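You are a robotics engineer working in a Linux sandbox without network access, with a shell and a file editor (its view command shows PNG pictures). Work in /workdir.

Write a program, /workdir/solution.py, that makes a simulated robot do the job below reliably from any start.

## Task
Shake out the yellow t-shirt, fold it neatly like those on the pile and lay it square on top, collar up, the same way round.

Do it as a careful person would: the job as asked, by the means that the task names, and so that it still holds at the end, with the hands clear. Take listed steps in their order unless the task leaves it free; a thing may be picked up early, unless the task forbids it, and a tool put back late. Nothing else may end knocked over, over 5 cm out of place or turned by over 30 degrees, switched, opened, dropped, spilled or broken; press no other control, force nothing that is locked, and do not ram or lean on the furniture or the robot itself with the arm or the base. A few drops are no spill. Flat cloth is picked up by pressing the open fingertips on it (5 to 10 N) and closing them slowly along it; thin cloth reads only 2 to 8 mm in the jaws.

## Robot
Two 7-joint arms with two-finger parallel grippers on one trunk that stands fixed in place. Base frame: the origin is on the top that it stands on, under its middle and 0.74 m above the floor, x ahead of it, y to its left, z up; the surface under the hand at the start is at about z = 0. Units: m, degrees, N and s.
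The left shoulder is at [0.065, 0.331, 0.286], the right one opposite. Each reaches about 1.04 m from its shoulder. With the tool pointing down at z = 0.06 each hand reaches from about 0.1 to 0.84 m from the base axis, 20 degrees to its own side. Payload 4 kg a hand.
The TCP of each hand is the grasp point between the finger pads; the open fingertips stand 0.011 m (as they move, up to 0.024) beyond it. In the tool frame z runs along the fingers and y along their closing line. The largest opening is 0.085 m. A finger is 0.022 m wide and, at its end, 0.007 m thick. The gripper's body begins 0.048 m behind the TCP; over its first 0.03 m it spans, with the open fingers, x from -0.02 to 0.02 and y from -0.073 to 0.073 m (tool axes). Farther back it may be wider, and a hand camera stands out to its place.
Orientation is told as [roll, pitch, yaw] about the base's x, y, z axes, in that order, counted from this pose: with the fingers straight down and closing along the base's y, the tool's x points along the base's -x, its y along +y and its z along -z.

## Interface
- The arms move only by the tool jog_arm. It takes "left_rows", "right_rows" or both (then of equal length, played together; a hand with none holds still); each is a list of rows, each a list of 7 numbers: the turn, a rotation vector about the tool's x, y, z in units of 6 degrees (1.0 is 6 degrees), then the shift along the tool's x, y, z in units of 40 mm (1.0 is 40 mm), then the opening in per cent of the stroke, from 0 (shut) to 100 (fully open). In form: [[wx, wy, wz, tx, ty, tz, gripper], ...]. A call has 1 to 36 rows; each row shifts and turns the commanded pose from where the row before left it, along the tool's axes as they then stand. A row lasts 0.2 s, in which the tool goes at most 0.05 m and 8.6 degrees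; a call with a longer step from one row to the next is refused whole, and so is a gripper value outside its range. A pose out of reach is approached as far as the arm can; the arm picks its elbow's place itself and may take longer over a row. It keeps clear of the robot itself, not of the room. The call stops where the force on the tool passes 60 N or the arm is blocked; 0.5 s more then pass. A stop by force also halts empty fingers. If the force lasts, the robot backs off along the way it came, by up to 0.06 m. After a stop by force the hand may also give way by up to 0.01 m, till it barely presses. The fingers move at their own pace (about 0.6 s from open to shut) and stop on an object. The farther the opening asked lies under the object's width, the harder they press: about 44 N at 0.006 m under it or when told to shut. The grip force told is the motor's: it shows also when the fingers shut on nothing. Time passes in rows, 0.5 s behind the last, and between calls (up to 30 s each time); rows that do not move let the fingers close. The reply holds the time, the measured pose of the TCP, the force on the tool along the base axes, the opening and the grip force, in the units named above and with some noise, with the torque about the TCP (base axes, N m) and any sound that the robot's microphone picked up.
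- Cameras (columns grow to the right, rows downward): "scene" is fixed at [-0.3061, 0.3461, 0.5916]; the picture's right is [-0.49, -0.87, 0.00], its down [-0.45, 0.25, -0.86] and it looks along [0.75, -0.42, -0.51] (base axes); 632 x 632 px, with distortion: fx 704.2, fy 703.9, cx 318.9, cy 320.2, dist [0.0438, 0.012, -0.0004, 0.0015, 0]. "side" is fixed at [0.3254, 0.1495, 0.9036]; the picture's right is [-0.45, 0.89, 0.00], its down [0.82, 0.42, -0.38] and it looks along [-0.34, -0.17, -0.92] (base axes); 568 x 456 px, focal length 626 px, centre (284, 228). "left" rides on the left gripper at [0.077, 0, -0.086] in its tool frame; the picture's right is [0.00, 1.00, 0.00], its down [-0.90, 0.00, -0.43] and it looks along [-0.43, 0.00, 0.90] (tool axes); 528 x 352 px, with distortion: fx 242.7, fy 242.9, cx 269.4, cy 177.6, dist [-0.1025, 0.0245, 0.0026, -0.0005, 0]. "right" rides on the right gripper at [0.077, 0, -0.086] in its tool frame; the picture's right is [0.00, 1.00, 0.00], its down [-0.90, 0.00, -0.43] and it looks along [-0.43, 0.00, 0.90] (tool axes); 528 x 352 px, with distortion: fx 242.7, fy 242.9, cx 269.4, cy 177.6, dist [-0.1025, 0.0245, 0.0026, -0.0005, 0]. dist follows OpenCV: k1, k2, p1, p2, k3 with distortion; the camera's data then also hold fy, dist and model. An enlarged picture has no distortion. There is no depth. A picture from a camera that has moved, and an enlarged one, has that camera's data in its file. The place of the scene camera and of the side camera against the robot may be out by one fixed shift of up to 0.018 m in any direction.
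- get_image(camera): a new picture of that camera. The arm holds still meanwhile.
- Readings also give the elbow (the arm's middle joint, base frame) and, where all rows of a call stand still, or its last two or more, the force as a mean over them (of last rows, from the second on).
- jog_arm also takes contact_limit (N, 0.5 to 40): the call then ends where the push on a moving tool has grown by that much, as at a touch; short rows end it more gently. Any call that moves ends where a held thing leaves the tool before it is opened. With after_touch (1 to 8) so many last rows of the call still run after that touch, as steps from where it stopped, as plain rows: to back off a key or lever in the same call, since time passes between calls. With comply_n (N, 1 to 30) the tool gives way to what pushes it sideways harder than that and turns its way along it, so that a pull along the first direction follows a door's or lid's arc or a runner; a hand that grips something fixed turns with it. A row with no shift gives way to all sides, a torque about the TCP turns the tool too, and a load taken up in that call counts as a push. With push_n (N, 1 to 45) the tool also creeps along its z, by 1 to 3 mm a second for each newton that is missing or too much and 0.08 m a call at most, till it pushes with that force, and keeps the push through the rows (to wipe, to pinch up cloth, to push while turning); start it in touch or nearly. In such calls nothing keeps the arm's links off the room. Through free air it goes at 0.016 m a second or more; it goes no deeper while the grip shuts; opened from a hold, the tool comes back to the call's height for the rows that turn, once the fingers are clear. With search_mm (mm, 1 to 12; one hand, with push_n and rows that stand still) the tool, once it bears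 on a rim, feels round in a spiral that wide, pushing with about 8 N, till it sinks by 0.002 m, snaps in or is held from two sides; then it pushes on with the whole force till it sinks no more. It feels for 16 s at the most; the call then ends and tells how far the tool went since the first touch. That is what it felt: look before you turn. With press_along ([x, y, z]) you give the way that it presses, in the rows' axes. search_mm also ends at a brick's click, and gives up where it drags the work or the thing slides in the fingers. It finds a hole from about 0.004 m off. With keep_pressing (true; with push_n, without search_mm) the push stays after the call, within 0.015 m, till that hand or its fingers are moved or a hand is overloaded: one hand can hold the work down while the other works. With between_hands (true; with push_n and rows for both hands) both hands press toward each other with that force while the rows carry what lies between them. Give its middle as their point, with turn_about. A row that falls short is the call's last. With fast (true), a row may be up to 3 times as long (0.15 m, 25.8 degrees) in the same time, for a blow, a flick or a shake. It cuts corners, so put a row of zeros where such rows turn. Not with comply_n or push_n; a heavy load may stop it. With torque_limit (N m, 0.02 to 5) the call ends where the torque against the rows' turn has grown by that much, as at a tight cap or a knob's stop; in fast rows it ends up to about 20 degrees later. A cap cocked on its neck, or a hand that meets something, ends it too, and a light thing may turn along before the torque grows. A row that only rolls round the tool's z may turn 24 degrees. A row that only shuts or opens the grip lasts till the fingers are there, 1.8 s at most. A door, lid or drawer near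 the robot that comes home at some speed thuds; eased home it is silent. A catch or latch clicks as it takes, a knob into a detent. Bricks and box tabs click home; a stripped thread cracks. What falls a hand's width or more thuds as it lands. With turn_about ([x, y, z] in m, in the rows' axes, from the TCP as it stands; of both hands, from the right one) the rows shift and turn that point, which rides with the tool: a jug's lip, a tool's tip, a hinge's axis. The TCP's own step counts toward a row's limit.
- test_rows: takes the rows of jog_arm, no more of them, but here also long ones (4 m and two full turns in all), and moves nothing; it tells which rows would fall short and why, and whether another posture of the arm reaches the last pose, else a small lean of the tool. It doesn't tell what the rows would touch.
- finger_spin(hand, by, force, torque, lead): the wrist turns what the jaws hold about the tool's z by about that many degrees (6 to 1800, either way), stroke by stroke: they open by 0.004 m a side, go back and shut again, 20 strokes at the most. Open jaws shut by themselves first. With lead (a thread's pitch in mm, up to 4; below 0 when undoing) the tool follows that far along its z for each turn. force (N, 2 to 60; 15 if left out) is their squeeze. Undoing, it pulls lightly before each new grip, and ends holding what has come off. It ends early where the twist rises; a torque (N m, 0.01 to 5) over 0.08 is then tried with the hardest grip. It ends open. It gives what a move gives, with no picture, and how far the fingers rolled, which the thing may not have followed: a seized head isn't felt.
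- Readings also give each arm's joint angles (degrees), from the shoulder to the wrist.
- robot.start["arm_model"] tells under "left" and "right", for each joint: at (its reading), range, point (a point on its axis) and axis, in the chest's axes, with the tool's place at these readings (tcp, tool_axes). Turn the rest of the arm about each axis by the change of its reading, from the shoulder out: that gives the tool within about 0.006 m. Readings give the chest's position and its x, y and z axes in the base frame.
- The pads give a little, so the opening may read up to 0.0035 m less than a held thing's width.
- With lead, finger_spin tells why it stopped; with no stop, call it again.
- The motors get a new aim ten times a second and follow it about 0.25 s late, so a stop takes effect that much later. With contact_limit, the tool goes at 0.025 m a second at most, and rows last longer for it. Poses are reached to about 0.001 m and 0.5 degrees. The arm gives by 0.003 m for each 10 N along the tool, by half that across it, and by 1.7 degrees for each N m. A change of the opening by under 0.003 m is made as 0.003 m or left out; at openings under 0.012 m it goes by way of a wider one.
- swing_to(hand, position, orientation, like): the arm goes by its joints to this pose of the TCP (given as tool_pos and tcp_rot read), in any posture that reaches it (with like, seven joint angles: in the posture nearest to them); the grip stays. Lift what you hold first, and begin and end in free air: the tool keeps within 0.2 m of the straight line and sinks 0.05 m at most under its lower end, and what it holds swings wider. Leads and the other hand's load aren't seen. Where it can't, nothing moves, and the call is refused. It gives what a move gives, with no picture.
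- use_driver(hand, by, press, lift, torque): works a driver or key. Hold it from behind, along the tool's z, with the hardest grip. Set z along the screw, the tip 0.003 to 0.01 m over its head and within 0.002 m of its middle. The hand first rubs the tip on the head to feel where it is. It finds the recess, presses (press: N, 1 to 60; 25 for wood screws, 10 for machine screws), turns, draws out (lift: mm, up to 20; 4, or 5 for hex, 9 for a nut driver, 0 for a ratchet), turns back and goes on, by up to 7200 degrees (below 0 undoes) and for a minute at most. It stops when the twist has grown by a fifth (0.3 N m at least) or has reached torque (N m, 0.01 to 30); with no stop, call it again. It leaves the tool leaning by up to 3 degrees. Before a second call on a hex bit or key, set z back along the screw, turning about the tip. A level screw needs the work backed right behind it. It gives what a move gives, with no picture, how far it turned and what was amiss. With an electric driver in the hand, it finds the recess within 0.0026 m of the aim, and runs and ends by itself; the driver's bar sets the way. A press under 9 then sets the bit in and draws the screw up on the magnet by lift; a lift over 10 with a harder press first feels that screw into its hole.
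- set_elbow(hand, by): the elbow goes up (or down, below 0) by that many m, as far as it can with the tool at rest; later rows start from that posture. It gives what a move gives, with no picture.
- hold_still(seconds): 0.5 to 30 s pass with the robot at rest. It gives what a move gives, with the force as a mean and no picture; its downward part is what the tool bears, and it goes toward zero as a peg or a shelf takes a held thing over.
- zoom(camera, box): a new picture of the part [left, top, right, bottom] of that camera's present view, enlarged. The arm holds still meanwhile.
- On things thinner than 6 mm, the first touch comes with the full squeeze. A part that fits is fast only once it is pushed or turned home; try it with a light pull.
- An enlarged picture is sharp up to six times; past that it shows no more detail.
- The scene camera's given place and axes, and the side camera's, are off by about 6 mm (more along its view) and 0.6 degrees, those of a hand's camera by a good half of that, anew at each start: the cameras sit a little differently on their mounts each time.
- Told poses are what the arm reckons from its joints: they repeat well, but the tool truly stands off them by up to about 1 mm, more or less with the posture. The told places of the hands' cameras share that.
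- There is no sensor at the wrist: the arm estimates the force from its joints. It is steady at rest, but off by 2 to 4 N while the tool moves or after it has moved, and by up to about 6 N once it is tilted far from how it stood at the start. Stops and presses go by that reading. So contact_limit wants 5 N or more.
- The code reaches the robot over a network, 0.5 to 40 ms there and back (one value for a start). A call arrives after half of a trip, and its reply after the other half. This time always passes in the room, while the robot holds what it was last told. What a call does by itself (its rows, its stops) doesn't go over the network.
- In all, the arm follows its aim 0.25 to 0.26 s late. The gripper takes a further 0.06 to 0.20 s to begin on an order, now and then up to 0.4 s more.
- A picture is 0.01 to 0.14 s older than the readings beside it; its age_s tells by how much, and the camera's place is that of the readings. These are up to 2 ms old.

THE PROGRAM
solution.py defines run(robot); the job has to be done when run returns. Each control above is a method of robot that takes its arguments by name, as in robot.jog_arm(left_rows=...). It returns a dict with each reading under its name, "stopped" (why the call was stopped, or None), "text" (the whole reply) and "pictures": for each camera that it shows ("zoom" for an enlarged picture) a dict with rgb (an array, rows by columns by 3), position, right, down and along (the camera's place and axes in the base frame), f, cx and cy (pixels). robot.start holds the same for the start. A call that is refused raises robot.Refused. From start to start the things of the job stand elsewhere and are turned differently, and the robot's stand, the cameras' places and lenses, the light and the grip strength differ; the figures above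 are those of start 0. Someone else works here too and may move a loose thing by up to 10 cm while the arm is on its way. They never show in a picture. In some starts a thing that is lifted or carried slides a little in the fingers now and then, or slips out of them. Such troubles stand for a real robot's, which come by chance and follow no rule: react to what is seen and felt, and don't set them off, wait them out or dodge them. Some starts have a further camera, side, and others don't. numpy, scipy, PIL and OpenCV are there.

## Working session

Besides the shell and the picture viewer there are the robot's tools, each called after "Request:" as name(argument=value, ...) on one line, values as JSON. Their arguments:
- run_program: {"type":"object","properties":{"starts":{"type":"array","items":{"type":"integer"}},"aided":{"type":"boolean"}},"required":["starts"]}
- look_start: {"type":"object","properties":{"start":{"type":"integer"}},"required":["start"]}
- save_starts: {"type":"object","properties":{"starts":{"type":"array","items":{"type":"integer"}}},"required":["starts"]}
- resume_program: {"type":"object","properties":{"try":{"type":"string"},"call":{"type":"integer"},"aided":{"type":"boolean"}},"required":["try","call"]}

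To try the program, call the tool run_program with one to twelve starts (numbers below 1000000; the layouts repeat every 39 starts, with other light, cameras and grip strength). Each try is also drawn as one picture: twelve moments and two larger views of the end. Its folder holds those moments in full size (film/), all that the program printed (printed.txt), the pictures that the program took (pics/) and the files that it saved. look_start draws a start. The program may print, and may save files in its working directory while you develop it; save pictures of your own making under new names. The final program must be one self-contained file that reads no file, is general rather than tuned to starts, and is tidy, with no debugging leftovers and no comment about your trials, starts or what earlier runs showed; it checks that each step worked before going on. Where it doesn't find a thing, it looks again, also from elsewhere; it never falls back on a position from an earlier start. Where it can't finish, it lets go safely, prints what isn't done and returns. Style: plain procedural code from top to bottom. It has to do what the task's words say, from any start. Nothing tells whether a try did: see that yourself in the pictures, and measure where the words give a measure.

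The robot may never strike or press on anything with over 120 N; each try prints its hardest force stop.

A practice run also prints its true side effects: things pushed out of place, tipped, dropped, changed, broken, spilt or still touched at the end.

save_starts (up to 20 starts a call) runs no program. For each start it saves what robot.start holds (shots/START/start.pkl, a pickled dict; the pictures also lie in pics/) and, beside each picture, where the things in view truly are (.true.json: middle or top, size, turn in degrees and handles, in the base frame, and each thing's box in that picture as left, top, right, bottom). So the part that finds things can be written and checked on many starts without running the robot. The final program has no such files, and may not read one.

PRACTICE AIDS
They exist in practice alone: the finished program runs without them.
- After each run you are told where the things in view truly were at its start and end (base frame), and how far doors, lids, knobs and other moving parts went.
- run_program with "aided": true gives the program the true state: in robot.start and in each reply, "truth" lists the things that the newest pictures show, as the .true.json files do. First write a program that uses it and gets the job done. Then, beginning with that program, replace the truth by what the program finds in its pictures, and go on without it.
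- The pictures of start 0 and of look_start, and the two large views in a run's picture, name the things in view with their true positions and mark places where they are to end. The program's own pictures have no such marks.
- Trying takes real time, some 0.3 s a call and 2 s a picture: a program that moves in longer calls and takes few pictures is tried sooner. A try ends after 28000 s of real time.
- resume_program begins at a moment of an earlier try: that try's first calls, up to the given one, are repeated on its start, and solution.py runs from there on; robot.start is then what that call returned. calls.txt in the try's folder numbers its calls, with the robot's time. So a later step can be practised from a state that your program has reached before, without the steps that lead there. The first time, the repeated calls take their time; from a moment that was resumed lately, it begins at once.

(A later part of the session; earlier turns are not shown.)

```bash
cd /workdir; cat src/60_handle.py
```

```text
# ---------------------------------------------------------------- taking and leaving cloth

BITE, SWEEP, DRAG = 0.03, 0.035, 0.08  # grip inside an edge; stroke on letting go; how far laid cloth is drawn taut
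EDGE_SLOPE = 4.0  # at an edge the fingers point into the cloth, so that the outer one scrapes along the table
ONE_LAYER, TWO_LAYERS = 0.0008, 0.0019  # the least that the jaws read on them


def holds(hand, least=ONE_LAYER):
    return state["opening"][hand] == 0 and state["reply"][hand + "_grip_width"] > least


def check_hold(hands):
    if not all(holds(hand) for hand in hands):
        raise Trouble("the cloth is not in the fingers")


def pinch(paths, opening, least=ONE_LAYER, outward=(0.0, 0.0), view=None):
    """Pinch the cloth where the paths begin. With outward, the inner finger stays and the outer one sweeps in."""
    def stage(above, gap):
        half, stages = gap / 200 * STROKE, {}
        for hand, path in paths.items():
            jaws = unit(path[0, 5] + 90)
            pose = changed(path[0], half * (jaws @ outward) * jaws, opening=gap)
            dip = np.abs(unit(pose[5] + np.array([90, 0])) @ np.radians(lean_of(hand, pose))) @ [0.7 * half, 0.008]
            stages[hand] = changed(pose, height=pose[2] + above + dip)
        return stages

    go_to({hand: np.vstack([stage(0.12, opening)[hand], path]) for hand, path in paths.items()})
    if view is not None and has_moved(view, next(iter(paths))):
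        raise Trouble("the shirt has been moved")
    closing = [stage(-0.001 + 0.0002 * (n % 2), gap) for n, gap in enumerate(np.linspace(opening, 0, 6)[1:])]
    move(stage(0.008, opening), stage(-0.001, opening), stage(-0.0012, opening), *closing, stage(-0.0005, 0))
    if not all(holds(hand, least) for hand in paths):
        state["misses"] += 1
        move(*[stage(0.002, gap) for gap in np.linspace(0, opening, 4)[1:]], stage(0.003, opening), stage(0.12, opening))
        raise Trouble("the fingers did not get hold of the cloth")
    state["misses"] = 0


def release(hands, onward):
    """Open while going on a little, so that the inner finger strokes the held edge flat, and rise."""
    stages = np.c_[np.outer([0.05, 0.25, 0.5, 0.75, 1, 1], onward), [0, 0, 0, 0, 0, 0.1], np.zeros((6, 3)), [25, 50, 50, 50, 50, 50]]
    paths = eased({hand: where(hand) + stages for hand in hands})
    move(*[{hand: path[n] for hand, path in paths.items()} for n in range(6)])


def shake(hands, stroke):
    now = {hand: where(hand) for hand in hands}
    move(*[{hand: now[hand] + np.r_[np.multiply(stroke, way), 0, 0, 0, 0] for hand in hands} for way in (1, -1, 1, -1, 0, 0, 0)],
         pace=0.14, fast=True)
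    check_hold(hands)


def open_up(hand):
    now = where(hand)
    move(*[{hand: changed(now, height=now[2] + 0.002 * n, opening=60)} for n in range(1, 5)],
         {hand: changed(now, height=max(now[2] + 0.01, 0.18), opening=60)})


def let_go():
    """Put down whatever is still held, in a line or else where it hangs, and take the hands up."""
    for attempt in range(4):
        aloft = [hand for hand in HANDS if holds(hand) and where(hand)[2] > 0.16][:1]
        try:
            for hand in HANDS:
                if hand not in aloft or attempt == 3:
                    open_up(hand)
            if aloft and attempt < 2:
                lay_in_line(aloft[0])
            elif aloft and attempt == 2:
                move({aloft[0]: changed(where(aloft[0]), height=0.15)})
                open_up(aloft[0])
            return
        except Trouble as trouble:
            print("while letting go:", trouble)


# ---------------------------------------------------------------- spreading the shirt out

TIP_TURNS = np.array([0, -30, 30, -60, 60, 90])  # how the jaws may stand off square to a tip


def resembles(frames, frame):
    return (length((frames - frame)[:, :2]) < 0.12) & (np.abs(wrapped(frames[:, 2] - frame[2])) < 35)


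def free_frames(footprint, most, least=200):
    """Frames in which a footprint has the most room on the table, if possible ahead of the trunk, and what each costs."""
    spots = ROOM[::2, ::2].reshape(-1, 2)
    spots = spots[(clutter(spots[:, None]) == 0) & (length(spots - [0.2, 0]) < 0.6)]
    frames = joined(spots[:, None].repeat(36, 1), np.arange(-180.0, 180.0, 10.0)).reshape(-1, 3)
    places = placed(frames, footprint)
    cost = clutter(places) + 0.3 * over(-places[..., 0]).max(-1)
    for frame in state["dead ends"]:
        cost += 0.1 * resembles(frames, frame)
    good = np.flatnonzero(cost <= np.sort(cost)[:least][-1] + 0.02)
    good = state["dice"].permutation(good)[:most]
    return frames[good], cost[good]


def grip_cost(frames, points, turn=0.0):
    """Cost of pinching the cloth at one or two points of each frame, with the jaws turned this far from its bearing."""
    return job_cost([poses(placed(frames, [point]), 0.0, frames[:, 2:] + turn) for point in points])


def lay_in_line(hand):
    """Hang the shirt from one hand, shake it and lay it down in a line, so that its lowest tip lies clear."""
    frames, cost = free_frames(lattice(np.arange(-0.04, 0.56, 0.07), [-0.08, 0, 0.08]), 900)
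    ahead, heights = np.array([[0.55, 0.62], [0.64, 0.6], [0.58, 0.5], [0.45, 0.375], [0.32, 0.25], [0.16, 0.135], [0, 0.025], [-SWEEP, 0.025]]).T
    paths = poses(placed(frames, np.c_[ahead, 0 * ahead]), heights, frames[:, 2:])
    number, paths = easiest([{hand: paths}], 2 * cost + 5 * grip_cost(frames, [[0, 0], [0.55, 0]], 90))
    frame, path = frames[number], paths[hand]
    move({hand: changed(where(hand), height=max(where(hand)[2], 0.25))})
    go_to({hand: path}, 0.35)
    shake([hand], (0, 0, 0.05))
    state["holds"].append("tip")
    state["laid"], state["expected"] = frame, placed(frame, lattice(np.arange(-0.05, 0.56, 0.04), np.linspace(-0.1, 0.1, 5)))
    move({hand: path[1:-1]})
    release([hand], -SWEEP * unit(frame[2]))


def take_tip(view):
    """Pinch the end of the shirt that hung lowest when it was last held; tell with which hand."""
    outline = view["outline"]
    away = local(state["laid"], outline)[:, 0] if state["holds"] else length(outline - outline.mean(0))
    numbers = np.arange(away.argmax() % 12, len(away), 12)
    grips = [tip_grip(view, tip) for tip in outline[numbers]]
    paths = np.array([poses(place, ground(place) + np.array([0, 0.15]), jaws + TIP_TURNS[:, None]) for place, jaws in grips])
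    paths = easiest(share_out([paths.reshape(-1, 2, 7)]), (0.001 * np.abs(TIP_TURNS) - 8 * away[numbers, None]).ravel())[1]
    pinch(paths, 50)
    return next(iter(paths))


def across_of(vector):
    """Bearing from the right hand to the left one, counted so that the arms don't cross between two of them."""
    return (bearing(vector) + 90) % 360 - 90


def lay_line(hang):
    """How far ahead in a frame and how high the hands are as they lay down a shirt that hangs this far."""
    ahead = BITE + np.array([hang / 2, hang + DRAG, hang + DRAG - 0.04, hang - 0.08, hang / 2, hang / 4, 0, -SWEEP])
    return ahead, np.array([hang + 0.1, hang + 0.04, hang - 0.04, hang - 0.08, hang / 2, hang / 4, 0.012, 0.012])


def lay_cost(frames, gap, hang):
    ahead, heights = np.array(lay_line(hang))[:, [0, 1, 4, 5, 7]]
    return job_cost([poses(placed(frames, lattice(ahead, [side * gap / 2])), heights, frames[:, 2:]) for side in (1, -1)])


def laying(frames, left, right, side, gap, hang, slope=0.0):
    """Paths that lift two grips, pass the place for shaking and lay the shirt down in each of the frames.

    The left hand ends on this side of the frames, the hands this far apart; the shirt hangs down this far.
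    """
    middle, before, apart = (left[0] + right[0]) / 2, across_of(left[0] - right[0]), length(left[0] - right[0])
    ahead, heights = lay_line(hang)
    lay, share = placed(frames, lattice(ahead, [0])), np.r_[0, 0, 0.5, np.ones(8)]
    middles = np.concatenate([middle + share[:3, None] * (lay[:, :1] - middle), lay], 1)
    turn = share * (across_of(unit(frames[:, 2:] + 90 * side)) - before)
    halves = unit(before + turn) * np.r_[apart, [min(apart, gap) - 0.025] * 2, [gap] * 8][:, None] / 2
    return {hand: poses(middles + SIDE[hand] * halves, np.r_[ground(place) + np.array([0, 0.14]), 0.34, heights], jaws + turn, 0.0, slope * (1 - share))
            for hand, (place, jaws) in zip(HANDS, (left, right))}


def spaced(paths, gap):
    """The paths of both hands, this far apart."""
    across = (paths["left"] - paths["right"])[:, :2]
    return {hand: changed(path, SIDE[hand] * (gap * direction(across) - across) / 2) for hand, path in paths.items()}


def stretch(most):
    """Draw the hands apart until the cloth is taut, or this far at most; tell how far apart they may then be."""
    across = (where("left") - where("right"))[:2]
    move({hand: changed(where(hand), SIDE[hand] * (most * direction(across) - across) / 2) for hand in HANDS}, contact_limit=5)
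    check_hold(HANDS)
    return length((where("left") - where("right"))[:2]) - 0.012


def shake_and_lay(paths, frame, hang):
    """Lift what the hands hold, stretch it, shake it out and lay it down in the frame."""
    slack, planned = length(paths["left"][2:4, :2] - paths["right"][2:4, :2])
    state["laid"], state["expected"] = frame, placed(frame, lattice(np.arange(-0.02, hang + 0.07, 0.04), np.linspace(-0.27, 0.27, 13)))
    move({hand: path[1:4] for hand, path in spaced(paths, slack).items()})
    paths = eased(spaced({hand: path[3:] for hand, path in paths.items()}, stretch(planned + 0.03)))
    move({hand: path[0] for hand, path in paths.items()})
    shake(HANDS, np.r_[0.04 * unit(frame[2]), 0.02])
    move({hand: path[1:-1] for hand, path in paths.items()})
    check_hold(HANDS)
    release(HANDS, -SWEEP * unit(frame[2]))


def turned_grips(grips):
    """The left and the right hand's grips on two tips, with the jaws turned as far as it takes to reach both."""
    turns = lattice(TIP_TURNS, TIP_TURNS)
    paths = {hand: poses(place, ground(place), jaws + turns[:, [n]]) for n, (hand, (place, jaws)) in enumerate(zip(HANDS, grips))}
    cost = np.min([cost[:, 0] for _, cost in turnings(paths)], 0) + 0.0002 * np.abs(turns).sum(-1)
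    return [(place, jaws + turn) for (place, jaws), turn in zip(grips, turns[cost.argmin()])]


def lay_by_tips(view, tips, faces, hang):
    """Shake the shirt out by two points of its outline, the left one first, and lay it where it can be taken again.

    Of the faces allowed, 1 keeps the same side up and -1 turns the shirt over.
    """
    grips = [tip_grip(view, tip) for tip in tips]
    gap = min(length(grips[0][0] - grips[1][0]) + 0.06, 0.55 if state["holds"][-1] == "tip" else 0.49)
    footprint = np.vstack([lattice([0, 0.05, 0.1], np.linspace(-gap / 2, gap / 2, 9)),
                           lattice(np.linspace(0.16, hang, 4), np.linspace(-0.15, 0.15, 5))])
    frames, cost = free_frames(footprint, 1000, 1000)
    cost += burden(lay_cost(frames, gap, hang)[:, None])
    if state["holds"][-1] == "tip":
        cost += sum(5 * grip_cost(frames, [[0, side * gap / 2], [0.3, -side * 0.1]], 90) for side in (1, -1))
    else:
        cost += 10 * grip_cost(frames, lattice([BITE if hang == LENGTH - BITE else 0.35], [0.16, -0.16]))
    frames, cost = frames[np.argsort(cost)[:250]], np.sort(cost)[:250]
    pairs = {order: turned_grips(grips[::order]) for order in (1, -1)}
    number, paths = easiest([laying(frames, *pairs[order], order * face, gap, hang) for order in pairs for face in faces], cost)
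    pinch(paths, 50)
    state["holds"].append("tips")
    shake_and_lay(paths, frames[number], hang)


def lay_by_hem(view, corners, hem, square):
    """Shake the shirt out by the corners of its hem and lay it, the same side up, where it can be folded.

    If the jaws need not stand square to the hem, they are turned as far as it takes to reach the corners.
    """
    deeper = 0.006 * (state["misses"] % 3 if square else 1)
    grips = [(placed(np.r_[corner, hem[2]], [[BITE + deeper, -side * (0.02 + deeper)]])[0], hem[2])
             for corner, side in zip(corners, (1, -1))]
    pairs = {order: grips[::order] if square else turned_grips(grips[::order]) for order in (1, -1)}
    frames, cost = state["flat places"]
    ways = [laying(frames, *pairs[order], order, 0.3, LENGTH - BITE, EDGE_SLOPE * square) for order in pairs]
    number, paths = easiest(ways, cost, any_tilt=not square)
    pinch(paths, 50, TWO_LAYERS, -unit(hem[2]), view)
    state["holds"].append("hem" if square else "hem askew")
    shake_and_lay(paths, frames[number], LENGTH - BITE)


def ready_to_fold(view):
    """The shirt's frame if it was laid by its hem and lies flat on its front, else None."""
    by_hem = [hold.startswith("hem") for hold in state["holds"]]
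    if not any(by_hem[-1:]) or chest_print(view) is not None:
        return None
    frame, misfit = fit_shape(view, state["laid"], FLAT)
    flat = misfit < min(0.012 + 0.002 * sum(by_hem), 0.02)
    sleeves_out = sleeve_reach(view, frame).min() > HALF_WIDTH + 0.012
    return frame if flat and (sleeves_out or sum(by_hem) > 2) else None


def choices(view):
    """The ways to take the shirt and lay it anew, each a function with its arguments, the most promising first."""
    done, faces = state["holds"], (1,) if chest_print(view) is None else (-1,)
    if len(done) < 2 or "tip" not in done[-9:]:
        return
    if done[-1] == "tip":
        if length(np.subtract(*far_ends(view))) > 0.46 or done[-3:] == ["tip"] * 3:
            yield from ((lay_by_tips, (far_ends(view), (1, -1), hang)) for hang in (0.38, 0.33))
        return
    hem = find_hem(view) if view["area"] > 0.115 else None
    if hem is None:
        for tips in fresh_holds(view)[:2] if done[-4:] != ["tips"] * 4 else ():
            yield from ((lay_by_tips, (tips, faces, 0.38)), (lay_by_tips, (tips, (1, -1), 0.34)))
        return
    if done[-1] != "hem" and faces == (1,):
        yield lay_by_hem, (*hem, True)
        if done[-1] != "hem askew" and len(state["dead ends"]) > 1:
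            yield lay_by_hem, (*hem, False)
    yield lay_by_tips, (sleeve_ends(view, hem[1]), faces, 0.38)
    yield lay_by_tips, (hem[0], faces, LENGTH - BITE)
    yield lay_by_tips, (hem[0], (1, -1), LENGTH - BITE)


def lay_anew(view, skip):
    """Take the shirt by the best hold, but for the first few, that the arms have room for; shake it and lay it down."""
    for lay, arguments in list(choices(view))[skip:]:
        try:
            return lay(view, *arguments)
        except NoRoom:
            state["dead ends"].append(state["laid"])
    lay_in_line(take_tip(view))


def spread_out():
    """Hang and lay the shirt until it has been shaken and lies flat on its front; give its view and frame."""
    failures = 0
    while state["reply"]["t"] < TIME_LIMIT and failures < 10:
        try:
            view = look_at_shirt(state["expected"])
            frame = ready_to_fold(view)
            if frame is not None:
                return view, frame
            lay_anew(view, failures // 2)
            failures = 0
        except Trouble as trouble:
            print("trying again:", trouble)
            failures += 1
            let_go()
    raise Trouble("the shirt could not be spread out")
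```

```bash
cd /workdir; cat src/30_see.py src/40_room.py
```

```text
# ---------------------------------------------------------------- pictures and top views

def project(picture, points):
    """Column, row and depth of base frame points in a picture."""
    offset = points - np.asarray(picture["position"])
    depth = offset @ np.asarray(picture["along"])
    x = offset @ np.asarray(picture["right"]) / np.maximum(depth, 1e-3)
    y = offset @ np.asarray(picture["down"]) / np.maximum(depth, 1e-3)
    k1, k2, p1, p2, k3 = picture.get("dist", np.zeros(5))
    r2 = np.minimum(x * x + y * y, 3.0)
    gain = 1 + r2 * (k1 + r2 * (k2 + r2 * k3))
    column = picture["cx"] + picture["f"] * (x * gain + 2 * p1 * x * y + p2 * (r2 + 2 * x * x))
    row = picture["cy"] + picture.get("fy", picture["f"]) * (y * gain + p1 * (r2 + 2 * y * y) + 2 * p2 * x * y)
    return np.where(depth > 0.02, column, -1e4), np.where(depth > 0.02, row, -1e4), depth


def arm_points(hand):
    """Foot, shoulder, elbow, wrist, flange and TCP of an arm as it stands."""
    model = state["model"][hand]
    turn, shift, points = np.eye(3), np.array(state["reply"]["chest position"]), []
    for point, axis, at, angle in zip(model["point"], model["axis"], model["at"], state["reply"][hand + "_joint angles"]):
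        points.append(turn @ point + shift)
        joint = Rotation.from_rotvec(direction(np.array(axis)) * (angle - at), degrees=True).as_matrix()
        shift, turn = shift + turn @ (point - joint @ point), turn @ joint
    return np.array([points[0] * [1, 1, 0], points[1], points[3], points[5], points[6], turn @ model["tcp"] + shift])


def with_open_view(picture, hand):
    """A hand camera's picture with, for each pixel, how far it lies from what the robot itself hides."""
    clear = np.ones(picture["rgb"].shape[:2], np.uint8)
    fingers = np.array([[2, 2], [2, 0.2], [0.62, 0.2], [0.5, 0.11], [0.27, 0.11], [0.3, 0.52]])
    fingers = np.vstack([fingers, fingers[::-1] * [-1, 1]])
    cv2.fillPoly(clear, [np.int32(fingers * picture["f"] + [picture["cx"], picture["cy"]])], 0)
    links = list(POST)
    for arm in HANDS:
        points = arm_points(arm)
        links += list(zip(points, points[1:], (0.055, 0.06) if arm == hand else (0.055, 0.06, 0.055, 0.085, 0.095)))
    for start, end, radius in links:
        for column, row, depth in zip(*project(picture, np.linspace(start, end, 24))):
            slant = np.hypot(column - picture["cx"], row - picture["cy"]) / picture["f"]
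            if depth > 0.06 and slant < 1.6:
                cv2.circle(clear, (int(column), int(row)), int(picture["f"] * radius / depth * np.hypot(1, slant)), 0, -1)
    return dict(picture, open=cv2.distanceTransform(np.pad(clear, 1), cv2.DIST_L2, 3)[1:-1, 1:-1])


def snap(hand):
    return with_open_view(state["robot"].get_image(camera=hand)["pictures"][hand], hand)


def grid(frame, half, cell):
    """Table places of a square top view whose columns run ahead and whose rows run to the left in a frame."""
    steps = (np.arange(round(2 * half / cell)) + 0.5) * cell - half
    return placed(np.asarray(frame, float), lattice(steps, steps)[:, ::-1]).reshape(len(steps), len(steps), 2)


def sight(picture, places, height):
    """Column and row of the places in a picture, and how well it shows them: 1 from straight above, 0 not at all."""
    points = joined(places, height)
    column, row, _ = (part.astype(np.float32) for part in project(picture, points))
    steep = (picture["position"][2] - height) / length(points - picture["position"])
    return column, row, np.minimum(cv2.remap(picture["open"], column, row, cv2.INTER_NEAREST) / 8, 1) * steep ** 2


def top_view(pictures, places, height):
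    """Colours of the places at this height, each from the picture that shows it best, and how well that is."""
    colours, best = np.zeros(places.shape[:2] + (3,), np.uint8), np.zeros(places.shape[:2])
    for picture in pictures:
        column, row, worth = sight(picture, places, height)
        colours[worth > best] = cv2.remap(picture["rgb"], column, row, cv2.INTER_LINEAR)[worth > best]
        best = np.maximum(best, worth)
    return colours, best


def viewpoint(places, had, height, pictures):
    """The hand and the pose that add most to how well the places have been seen, away from where the pictures were taken."""
    plans = []
    for hand in HANDS:
        views = lattice(np.arange(-165, 166, 7.5), np.arange(0.2, 0.7, 0.06), [height], np.arange(-140, 141, 35))
        views = polar_poses(hand, *views.T, 100.0)
        axes = tool_axes(hand, views)
        cameras = views[:, :3] + axes @ [0.077, 0, -0.097]
        rays = joined(places, 0.0) - cameras[:, None]
        right, down, along = np.einsum("npi,nij,kj->knp", rays, axes, [[0, 1, 0], [-0.9, 0, -0.43], [-0.43, 0, 0.9]])
        shown = (np.abs(right) < 0.95 * along) & (down > -0.66 * along) & (down < 0.06 * along)
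        gain = over(shown * direction(rays)[..., 2] ** 2 - had).mean(-1)
        for picture in pictures:
            gain[length(cameras - picture["position"]) < 0.07] /= 2
        away = length(views[:, :3] - where(hand)[:3]) + np.abs(views[:, 5] - where(hand)[5]) / 300
        plans.append((*handiest(hand, views, 5 * pose_costs({hand: views}) - gain * (1 - 0.1 * away)), hand))
    _, view, hand = min(plans, key=lambda plan: plan[0])
    return hand, view


def robot_gap(places):
    """How far places on the table lie from the post and the arms' feet."""
    post = gap_to_line(places, np.array([-0.015, 0.0]), np.array([-0.1, 0.0]))
    return np.min([post] + [length(places - foot) for foot in FOOT.values()], 0) - 0.05


def cover(places, pictures=(), enough=0.6, height=0.46):
    """Add pictures from above until they show these places well, but for those that the robot hides, or no better ones can be had."""
    def shown():
        return np.maximum(top_view(pictures, places[None], 0.0)[1][0], robot_gap(places) < 0.05)

    pictures, places = list(pictures), places[::len(places) // 150 + 1]
    had = shown()
    for _ in range(4):
        missing = np.sum(had < enough)
        if missing <= 0.01 * len(places):
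            break
        hand, view = viewpoint(places, np.where(had < enough, had, 0.3 + 0.7 * had), height, pictures)
        go_to({hand: view[None]})
        pictures.append(snap(hand))
        before, had = had, shown()
        if np.sum((had - before)[before < enough]) < 0.03 * missing:
            break
    return pictures


def tints(colours):
    """Shares of red, green and blue in each cell's light."""
    smooth = cv2.GaussianBlur(colours.astype(np.float32), (3, 3), 0) + 1.0
    return np.moveaxis(smooth / smooth.sum(-1, keepdims=True), -1, 0)


def is_yellow(colours, bluest=0.17):
    red, green, blue = tints(colours)
    return (blue < bluest) & (green > 0.55 * red) & (green < 1.15 * red) & (colours.max(-1) > 20)


def is_red(colours):
    red, green, blue = tints(colours)
    return (red > 0.43) & (green < 0.68 * red) & (blue > 0.55 * green) & (colours.max(-1) > 15)


def morph(mask, operation, size):
    return cv2.morphologyEx(mask.astype(np.uint8), operation, cv2.getStructuringElement(cv2.MORPH_ELLIPSE, (size, size))) > 0


def outline_of(mask):
    """Columns and rows round the largest patch of a mask, anticlockwise as seen from above."""
    outlines = cv2.findContours(mask.astype(np.uint8), cv2.RETR_EXTERNAL, cv2.CHAIN_APPROX_NONE)[0]
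    return max(outlines, key=cv2.contourArea)[::-1, 0] if outlines else np.zeros((1, 2), np.int32)


def filled(outline, shape):
    return cv2.fillPoly(np.zeros(shape, np.uint8), [np.int32(outline)], 1) > 0


def depth_inside(mask, cell):
    """Distance to a mask's outline: above zero inside it, below zero outside."""
    mask = mask.astype(np.uint8)
    return (cv2.distanceTransform(mask, cv2.DIST_L2, 5) - cv2.distanceTransform(1 - mask, cv2.DIST_L2, 5)) * cell


def box_round(places, near):
    """Frame and size of the least rectangle round places, with its bearing as near as can be to the one given."""
    turn = near + (cv2.minAreaRect(np.float32(places))[2] - near + 45) % 90 - 45
    inside = local(np.array([0, 0, turn]), places)
    return np.r_[placed(np.array([0, 0, turn]), [(inside.min(0) + inside.max(0)) / 2])[0], turn], np.ptp(inside, axis=0)


# ---------------------------------------------------------------- the table and the pile

ROOM_HALF, ROOM_CELL, CELL = 1.3, 0.01, 0.002
ROOM = grid([0, 0, 0], ROOM_HALF, ROOM_CELL)
RIM = 0.005  # the outline of a folded shirt lies this far under its top


def read_map(name, places):
    cells = (places - ROOM[0, 0]) / ROOM_CELL
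    return map_coordinates(state[name], [cells[..., 1], cells[..., 0]], order=1, mode="nearest")


def beyond_box(frame, size, places):
    """How far places lie outside a rectangle; below zero inside it."""
    return (np.abs(local(frame, places)) - size / 2).max(-1)


def home(hand, twist=0.0):
    return polar_poses(hand, -40 * SIDE[hand], 0.277, 0.43, twist, 100.0)


def survey():
    """Pictures all round, from just ahead of the trunk; the hand that is more in the other's way goes first."""
    pictures = [snap(hand) for hand in HANDS]
    for hand in sorted(HANDS, key=lambda hand: SIDE[hand] * where(hand)[1]):
        way = np.sign(twist_of(hand, where(hand)) + 0.01)
        for twist in (120 * way, 0, -120 * way):
            swing(hand, home(hand, twist))
            pictures.append(snap(hand))
    return pictures


def swing_range(hand):
    """The bearings between which an arm can swing without meeting a wall or the post."""
    azimuths, (reach, twist) = np.arange(-168, 169, 6), lattice([0.25, 0.32], [-90, 0, 90]).T
    goals = polar_poses(hand, azimuths[:, None], reach, 0.33, twist)
    ways = np.array([[arcs(hand, home(hand, twist_of(hand, goal)), goal, 0.13) for goal in row] for row in goals])
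    cost = strain(hand, ways).max(-1).min((1, 2))
    free = azimuths[cost < cost.min() + 0.1]
    return free.min() - 6, free.max() + 6


def waiting_arms(hand):
    """The balls of an arm at the ends of the range in which it can wait, and in between."""
    waits = polar_poses(hand, np.arange(-165, 166, 15), 0.3, 0.33, 0.0)
    cost = strain(hand, waits)
    waits = waits[cost < cost.min() + 0.02]
    return np.float32(arm_balls(hand, waits[np.linspace(0, len(waits) - 1, 4).round().astype(int)]))


def map_table(pictures):
    """Note how far each place lies from the table's edges, and from those of them that may have a wall."""
    blue_votes, pale_votes, looks = np.zeros((3,) + ROOM.shape[:2])
    for picture in pictures:
        colours, worth = top_view([picture], ROOM, 0.0)
        red, green, blue = tints(colours)
        seen = (worth > 0) & (colours.max(-1) > 15)
        blue_votes += seen & (blue > red) & (blue > green - 0.02)
        pale_votes += seen & (red > green) & (green > blue) & (red < 0.44)
        looks += seen
    column, row = outline_of(morph(blue_votes > 0.4 * looks, cv2.MORPH_OPEN, 5)).T
    frame, size = box_round(ROOM[row, column], 0.0)
    if size.prod() < 0.4:
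        raise Trouble("the table was not found")
    state["edge"], state["wall"] = -beyond_box(frame, size, ROOM), np.ones(looks.shape)
    for axis, sign in product((0, 1), (1, -1)):
        beyond = sign * local(frame, ROOM)[..., axis] - size[axis] / 2
        strip = (beyond > 0.05) & (beyond < 0.3) & (np.abs(local(frame, ROOM)[..., 1 - axis]) < size[1 - axis] / 2)
        if looks[strip].sum() < 20 or pale_votes[strip].sum() > 0.35 * looks[strip].sum():
            state["wall"] = np.minimum(state["wall"], -beyond)
    state["azimuths"] = dict.fromkeys(HANDS, (-168, 168))
    state["azimuths"] = {hand: swing_range(hand) for hand in HANDS}
    state["waiting"] = {hand: waiting_arms(hand) for hand in HANDS}
    state["unseen"] = (looks == 0) & (state["edge"] > -0.15)
    state["free"] = np.min([state["edge"], robot_gap(ROOM), 3 * robot_gap(ROOM)], 0)


def pile_top(pictures, places, height):
    colours, worth = top_view(pictures, places, height)
    return is_red(colours) & (worth > 0) & (read_map("edge", places) > 0.02), worth > 0


def spot_pile(pictures):
    """Rough middle of what shows of the pile, or None."""
    top = np.any([pile_top([picture], ROOM, 0.05)[0] for picture in pictures], 0)
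    top = filled(outline_of(morph(top, cv2.MORPH_OPEN, 3)), top.shape)
    return ROOM[top].mean(0) if top.sum() * ROOM_CELL ** 2 > 0.002 else None


def pile_height(pictures, places):
    """The height at which the pictures agree best on the pile's top, or None if they all show it from one place."""
    showing = [picture for picture in pictures if pile_top([picture], places, 0.05)[0].mean() > 0.06]
    if not showing or length(np.ptp([picture["position"][:2] for picture in showing], axis=0)) < 0.1:
        return None
    heights, alike = np.arange(0.01, 0.2, 0.003), []
    for height in heights:
        red, seen = np.sum([pile_top([picture], places, height) for picture in showing], 0)
        agreeing, differing = np.sum(red * (red - 1)), 2 * np.sum(red * (seen - red))
        alike.append(agreeing / (agreeing + differing + 200))
    return heights[np.argmax(alike)] if max(alike) > 0.6 else None


def creases(colours, is_cloth, near, far):
    """How much darker each cell of the cloth, blurred over near cells, is than the cloth over far cells around it."""
    light, cloth = np.log(colours.sum(-1) + 9.0), morph(is_cloth(colours), cv2.MORPH_ERODE, 7) * 1.0
    near, far = (cv2.GaussianBlur(light * cloth, (0, 0), blur) / (cv2.GaussianBlur(cloth, (0, 0), blur) + 1e-6) for blur in (near, far))
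    return (far - near) * cloth


def collar_mark(pictures, frame, reach, height, is_cloth):
    """How dark a neckline runs inside the end of a folded shirt that lies this far ahead in the frame."""
    dark = np.clip(creases(top_view(pictures, grid(frame, 0.16, CELL), height)[0], is_cloth, 1.5, 3), -0.04, 0.04)
    middles = lattice(reach + np.arange(-0.03, 0.012, CELL), np.arange(-0.014, 0.015, CELL))
    necklines = (middles[:, None] - 0.05 * unit(np.linspace(-60, 60, 40)) + 0.16) / CELL
    return map_coordinates(dark, [necklines[..., 1], necklines[..., 0]], order=1).mean(-1).max()


def measure_pile(pictures, middle):
    """Frame (ahead is the collar), size and height of the pile's top, or None if the pictures leave doubt."""
    places = grid([*middle, 0], 0.25, 2 * CELL)
    height = state["pile"]["height"] if "pile" in state else pile_height(pictures, places)
    if height is None:
        return None
    places = grid([*middle, 0], 0.25, CELL)
    top, seen = pile_top(pictures, places, height)
    outline = outline_of(morph(top, cv2.MORPH_OPEN, 7))
    frame, size = box_round(places[outline[:, 1], outline[:, 0]], 0.0)
    rim, side = np.abs(beyond_box(frame, size, places) - 0.006) < 0.004, (bearing(local(frame, places)) + 45) // 90 % 4
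    if size.min() < 0.15 or size.max() > 0.32 or min(seen[rim & (side == n)].mean() for n in range(4)) < 0.5:
        return None
    ends = [np.r_[frame[:2], wrapped(frame[2] + 90 * size.argmax() + turn)] for turn in (0, 180)]
    marks = [collar_mark(pictures, end, size.max() / 2, height, is_red) for end in ends]
    if "pile" in state:
        marks = [unit(end[2]) @ unit(state["pile"]["frame"][2]) for end in ends]
    if np.ptp(size) < 0.008 or max(marks) < 1.3 * min(marks):
        return None
    return {"frame": ends[np.argmax(marks)], "size": np.sort(size)[::-1], "height": height}


def find_pile(earlier):
    """Look at the pile from close by, searching for it as long as it doesn't show."""
    pictures, middle = [], state["pile"]["frame"][:2] if "pile" in state else spot_pile(earlier)
    for attempt in range(5):
        if middle is None:
            pictures = cover(ROOM[state["unseen"] | (state["edge"] > 0) & ("pile" in state)], pictures, 0.2)
        else:
            pictures = cover(ROOM[length(ROOM - middle) < 0.17], [], 0.7, 0.42 - 0.04 * attempt) + pictures[-2:]
        if "pile" not in state:
            earlier = earlier + pictures
            map_table(earlier)
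        middle = spot_pile(pictures)
        pile = None if middle is None else measure_pile(earlier + pictures, middle)
        if pile:
            state["pile"] = pile
            return
    raise Trouble("the pile and its collar were not made out")


def feel_pile():
    """Touch the top of the pile to learn its height."""
    pile = state["pile"]
    above = poses(pile["frame"][:2], pile["height"] + 0.035, np.arange(0.0, 180.0, 15.0)[:, None])
    (hand, (pose,)), = easiest(share_out([above]))[1].items()
    go_to({hand: changed(pose, height=pose[2] + 0.08)[None]})
    move({hand: pose})
    move({hand: changed(pose, height=0.015)}, contact_limit=6)
    if state["reply"]["stopped"]:
        pile["height"] = where(hand)[2] - RIM
    move({hand: changed(pose, height=pose[2] + 0.08)})


def cramped(places):
    """How far these places fall short of the room that cloth needs on the table."""
    pile = state["pile"]
    return over(0.015 - np.minimum(read_map("free", places), beyond_box(pile["frame"], pile["size"] + 0.02, places)))


def clutter(places):
    """Cost of laying cloth on these places, summed over the last axis."""
    short = cramped(places)
    return (short + 5 * over(short - 0.015) + 20 * over(short - 0.03)).sum(-1)


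def ground(place):
    """Height of what cloth lies on at a place."""
    pile = state.get("pile")
    return pile["height"] + RIM + 0.003 if pile and beyond_box(pile["frame"], pile["size"], place) < 0.02 else 0.0
```

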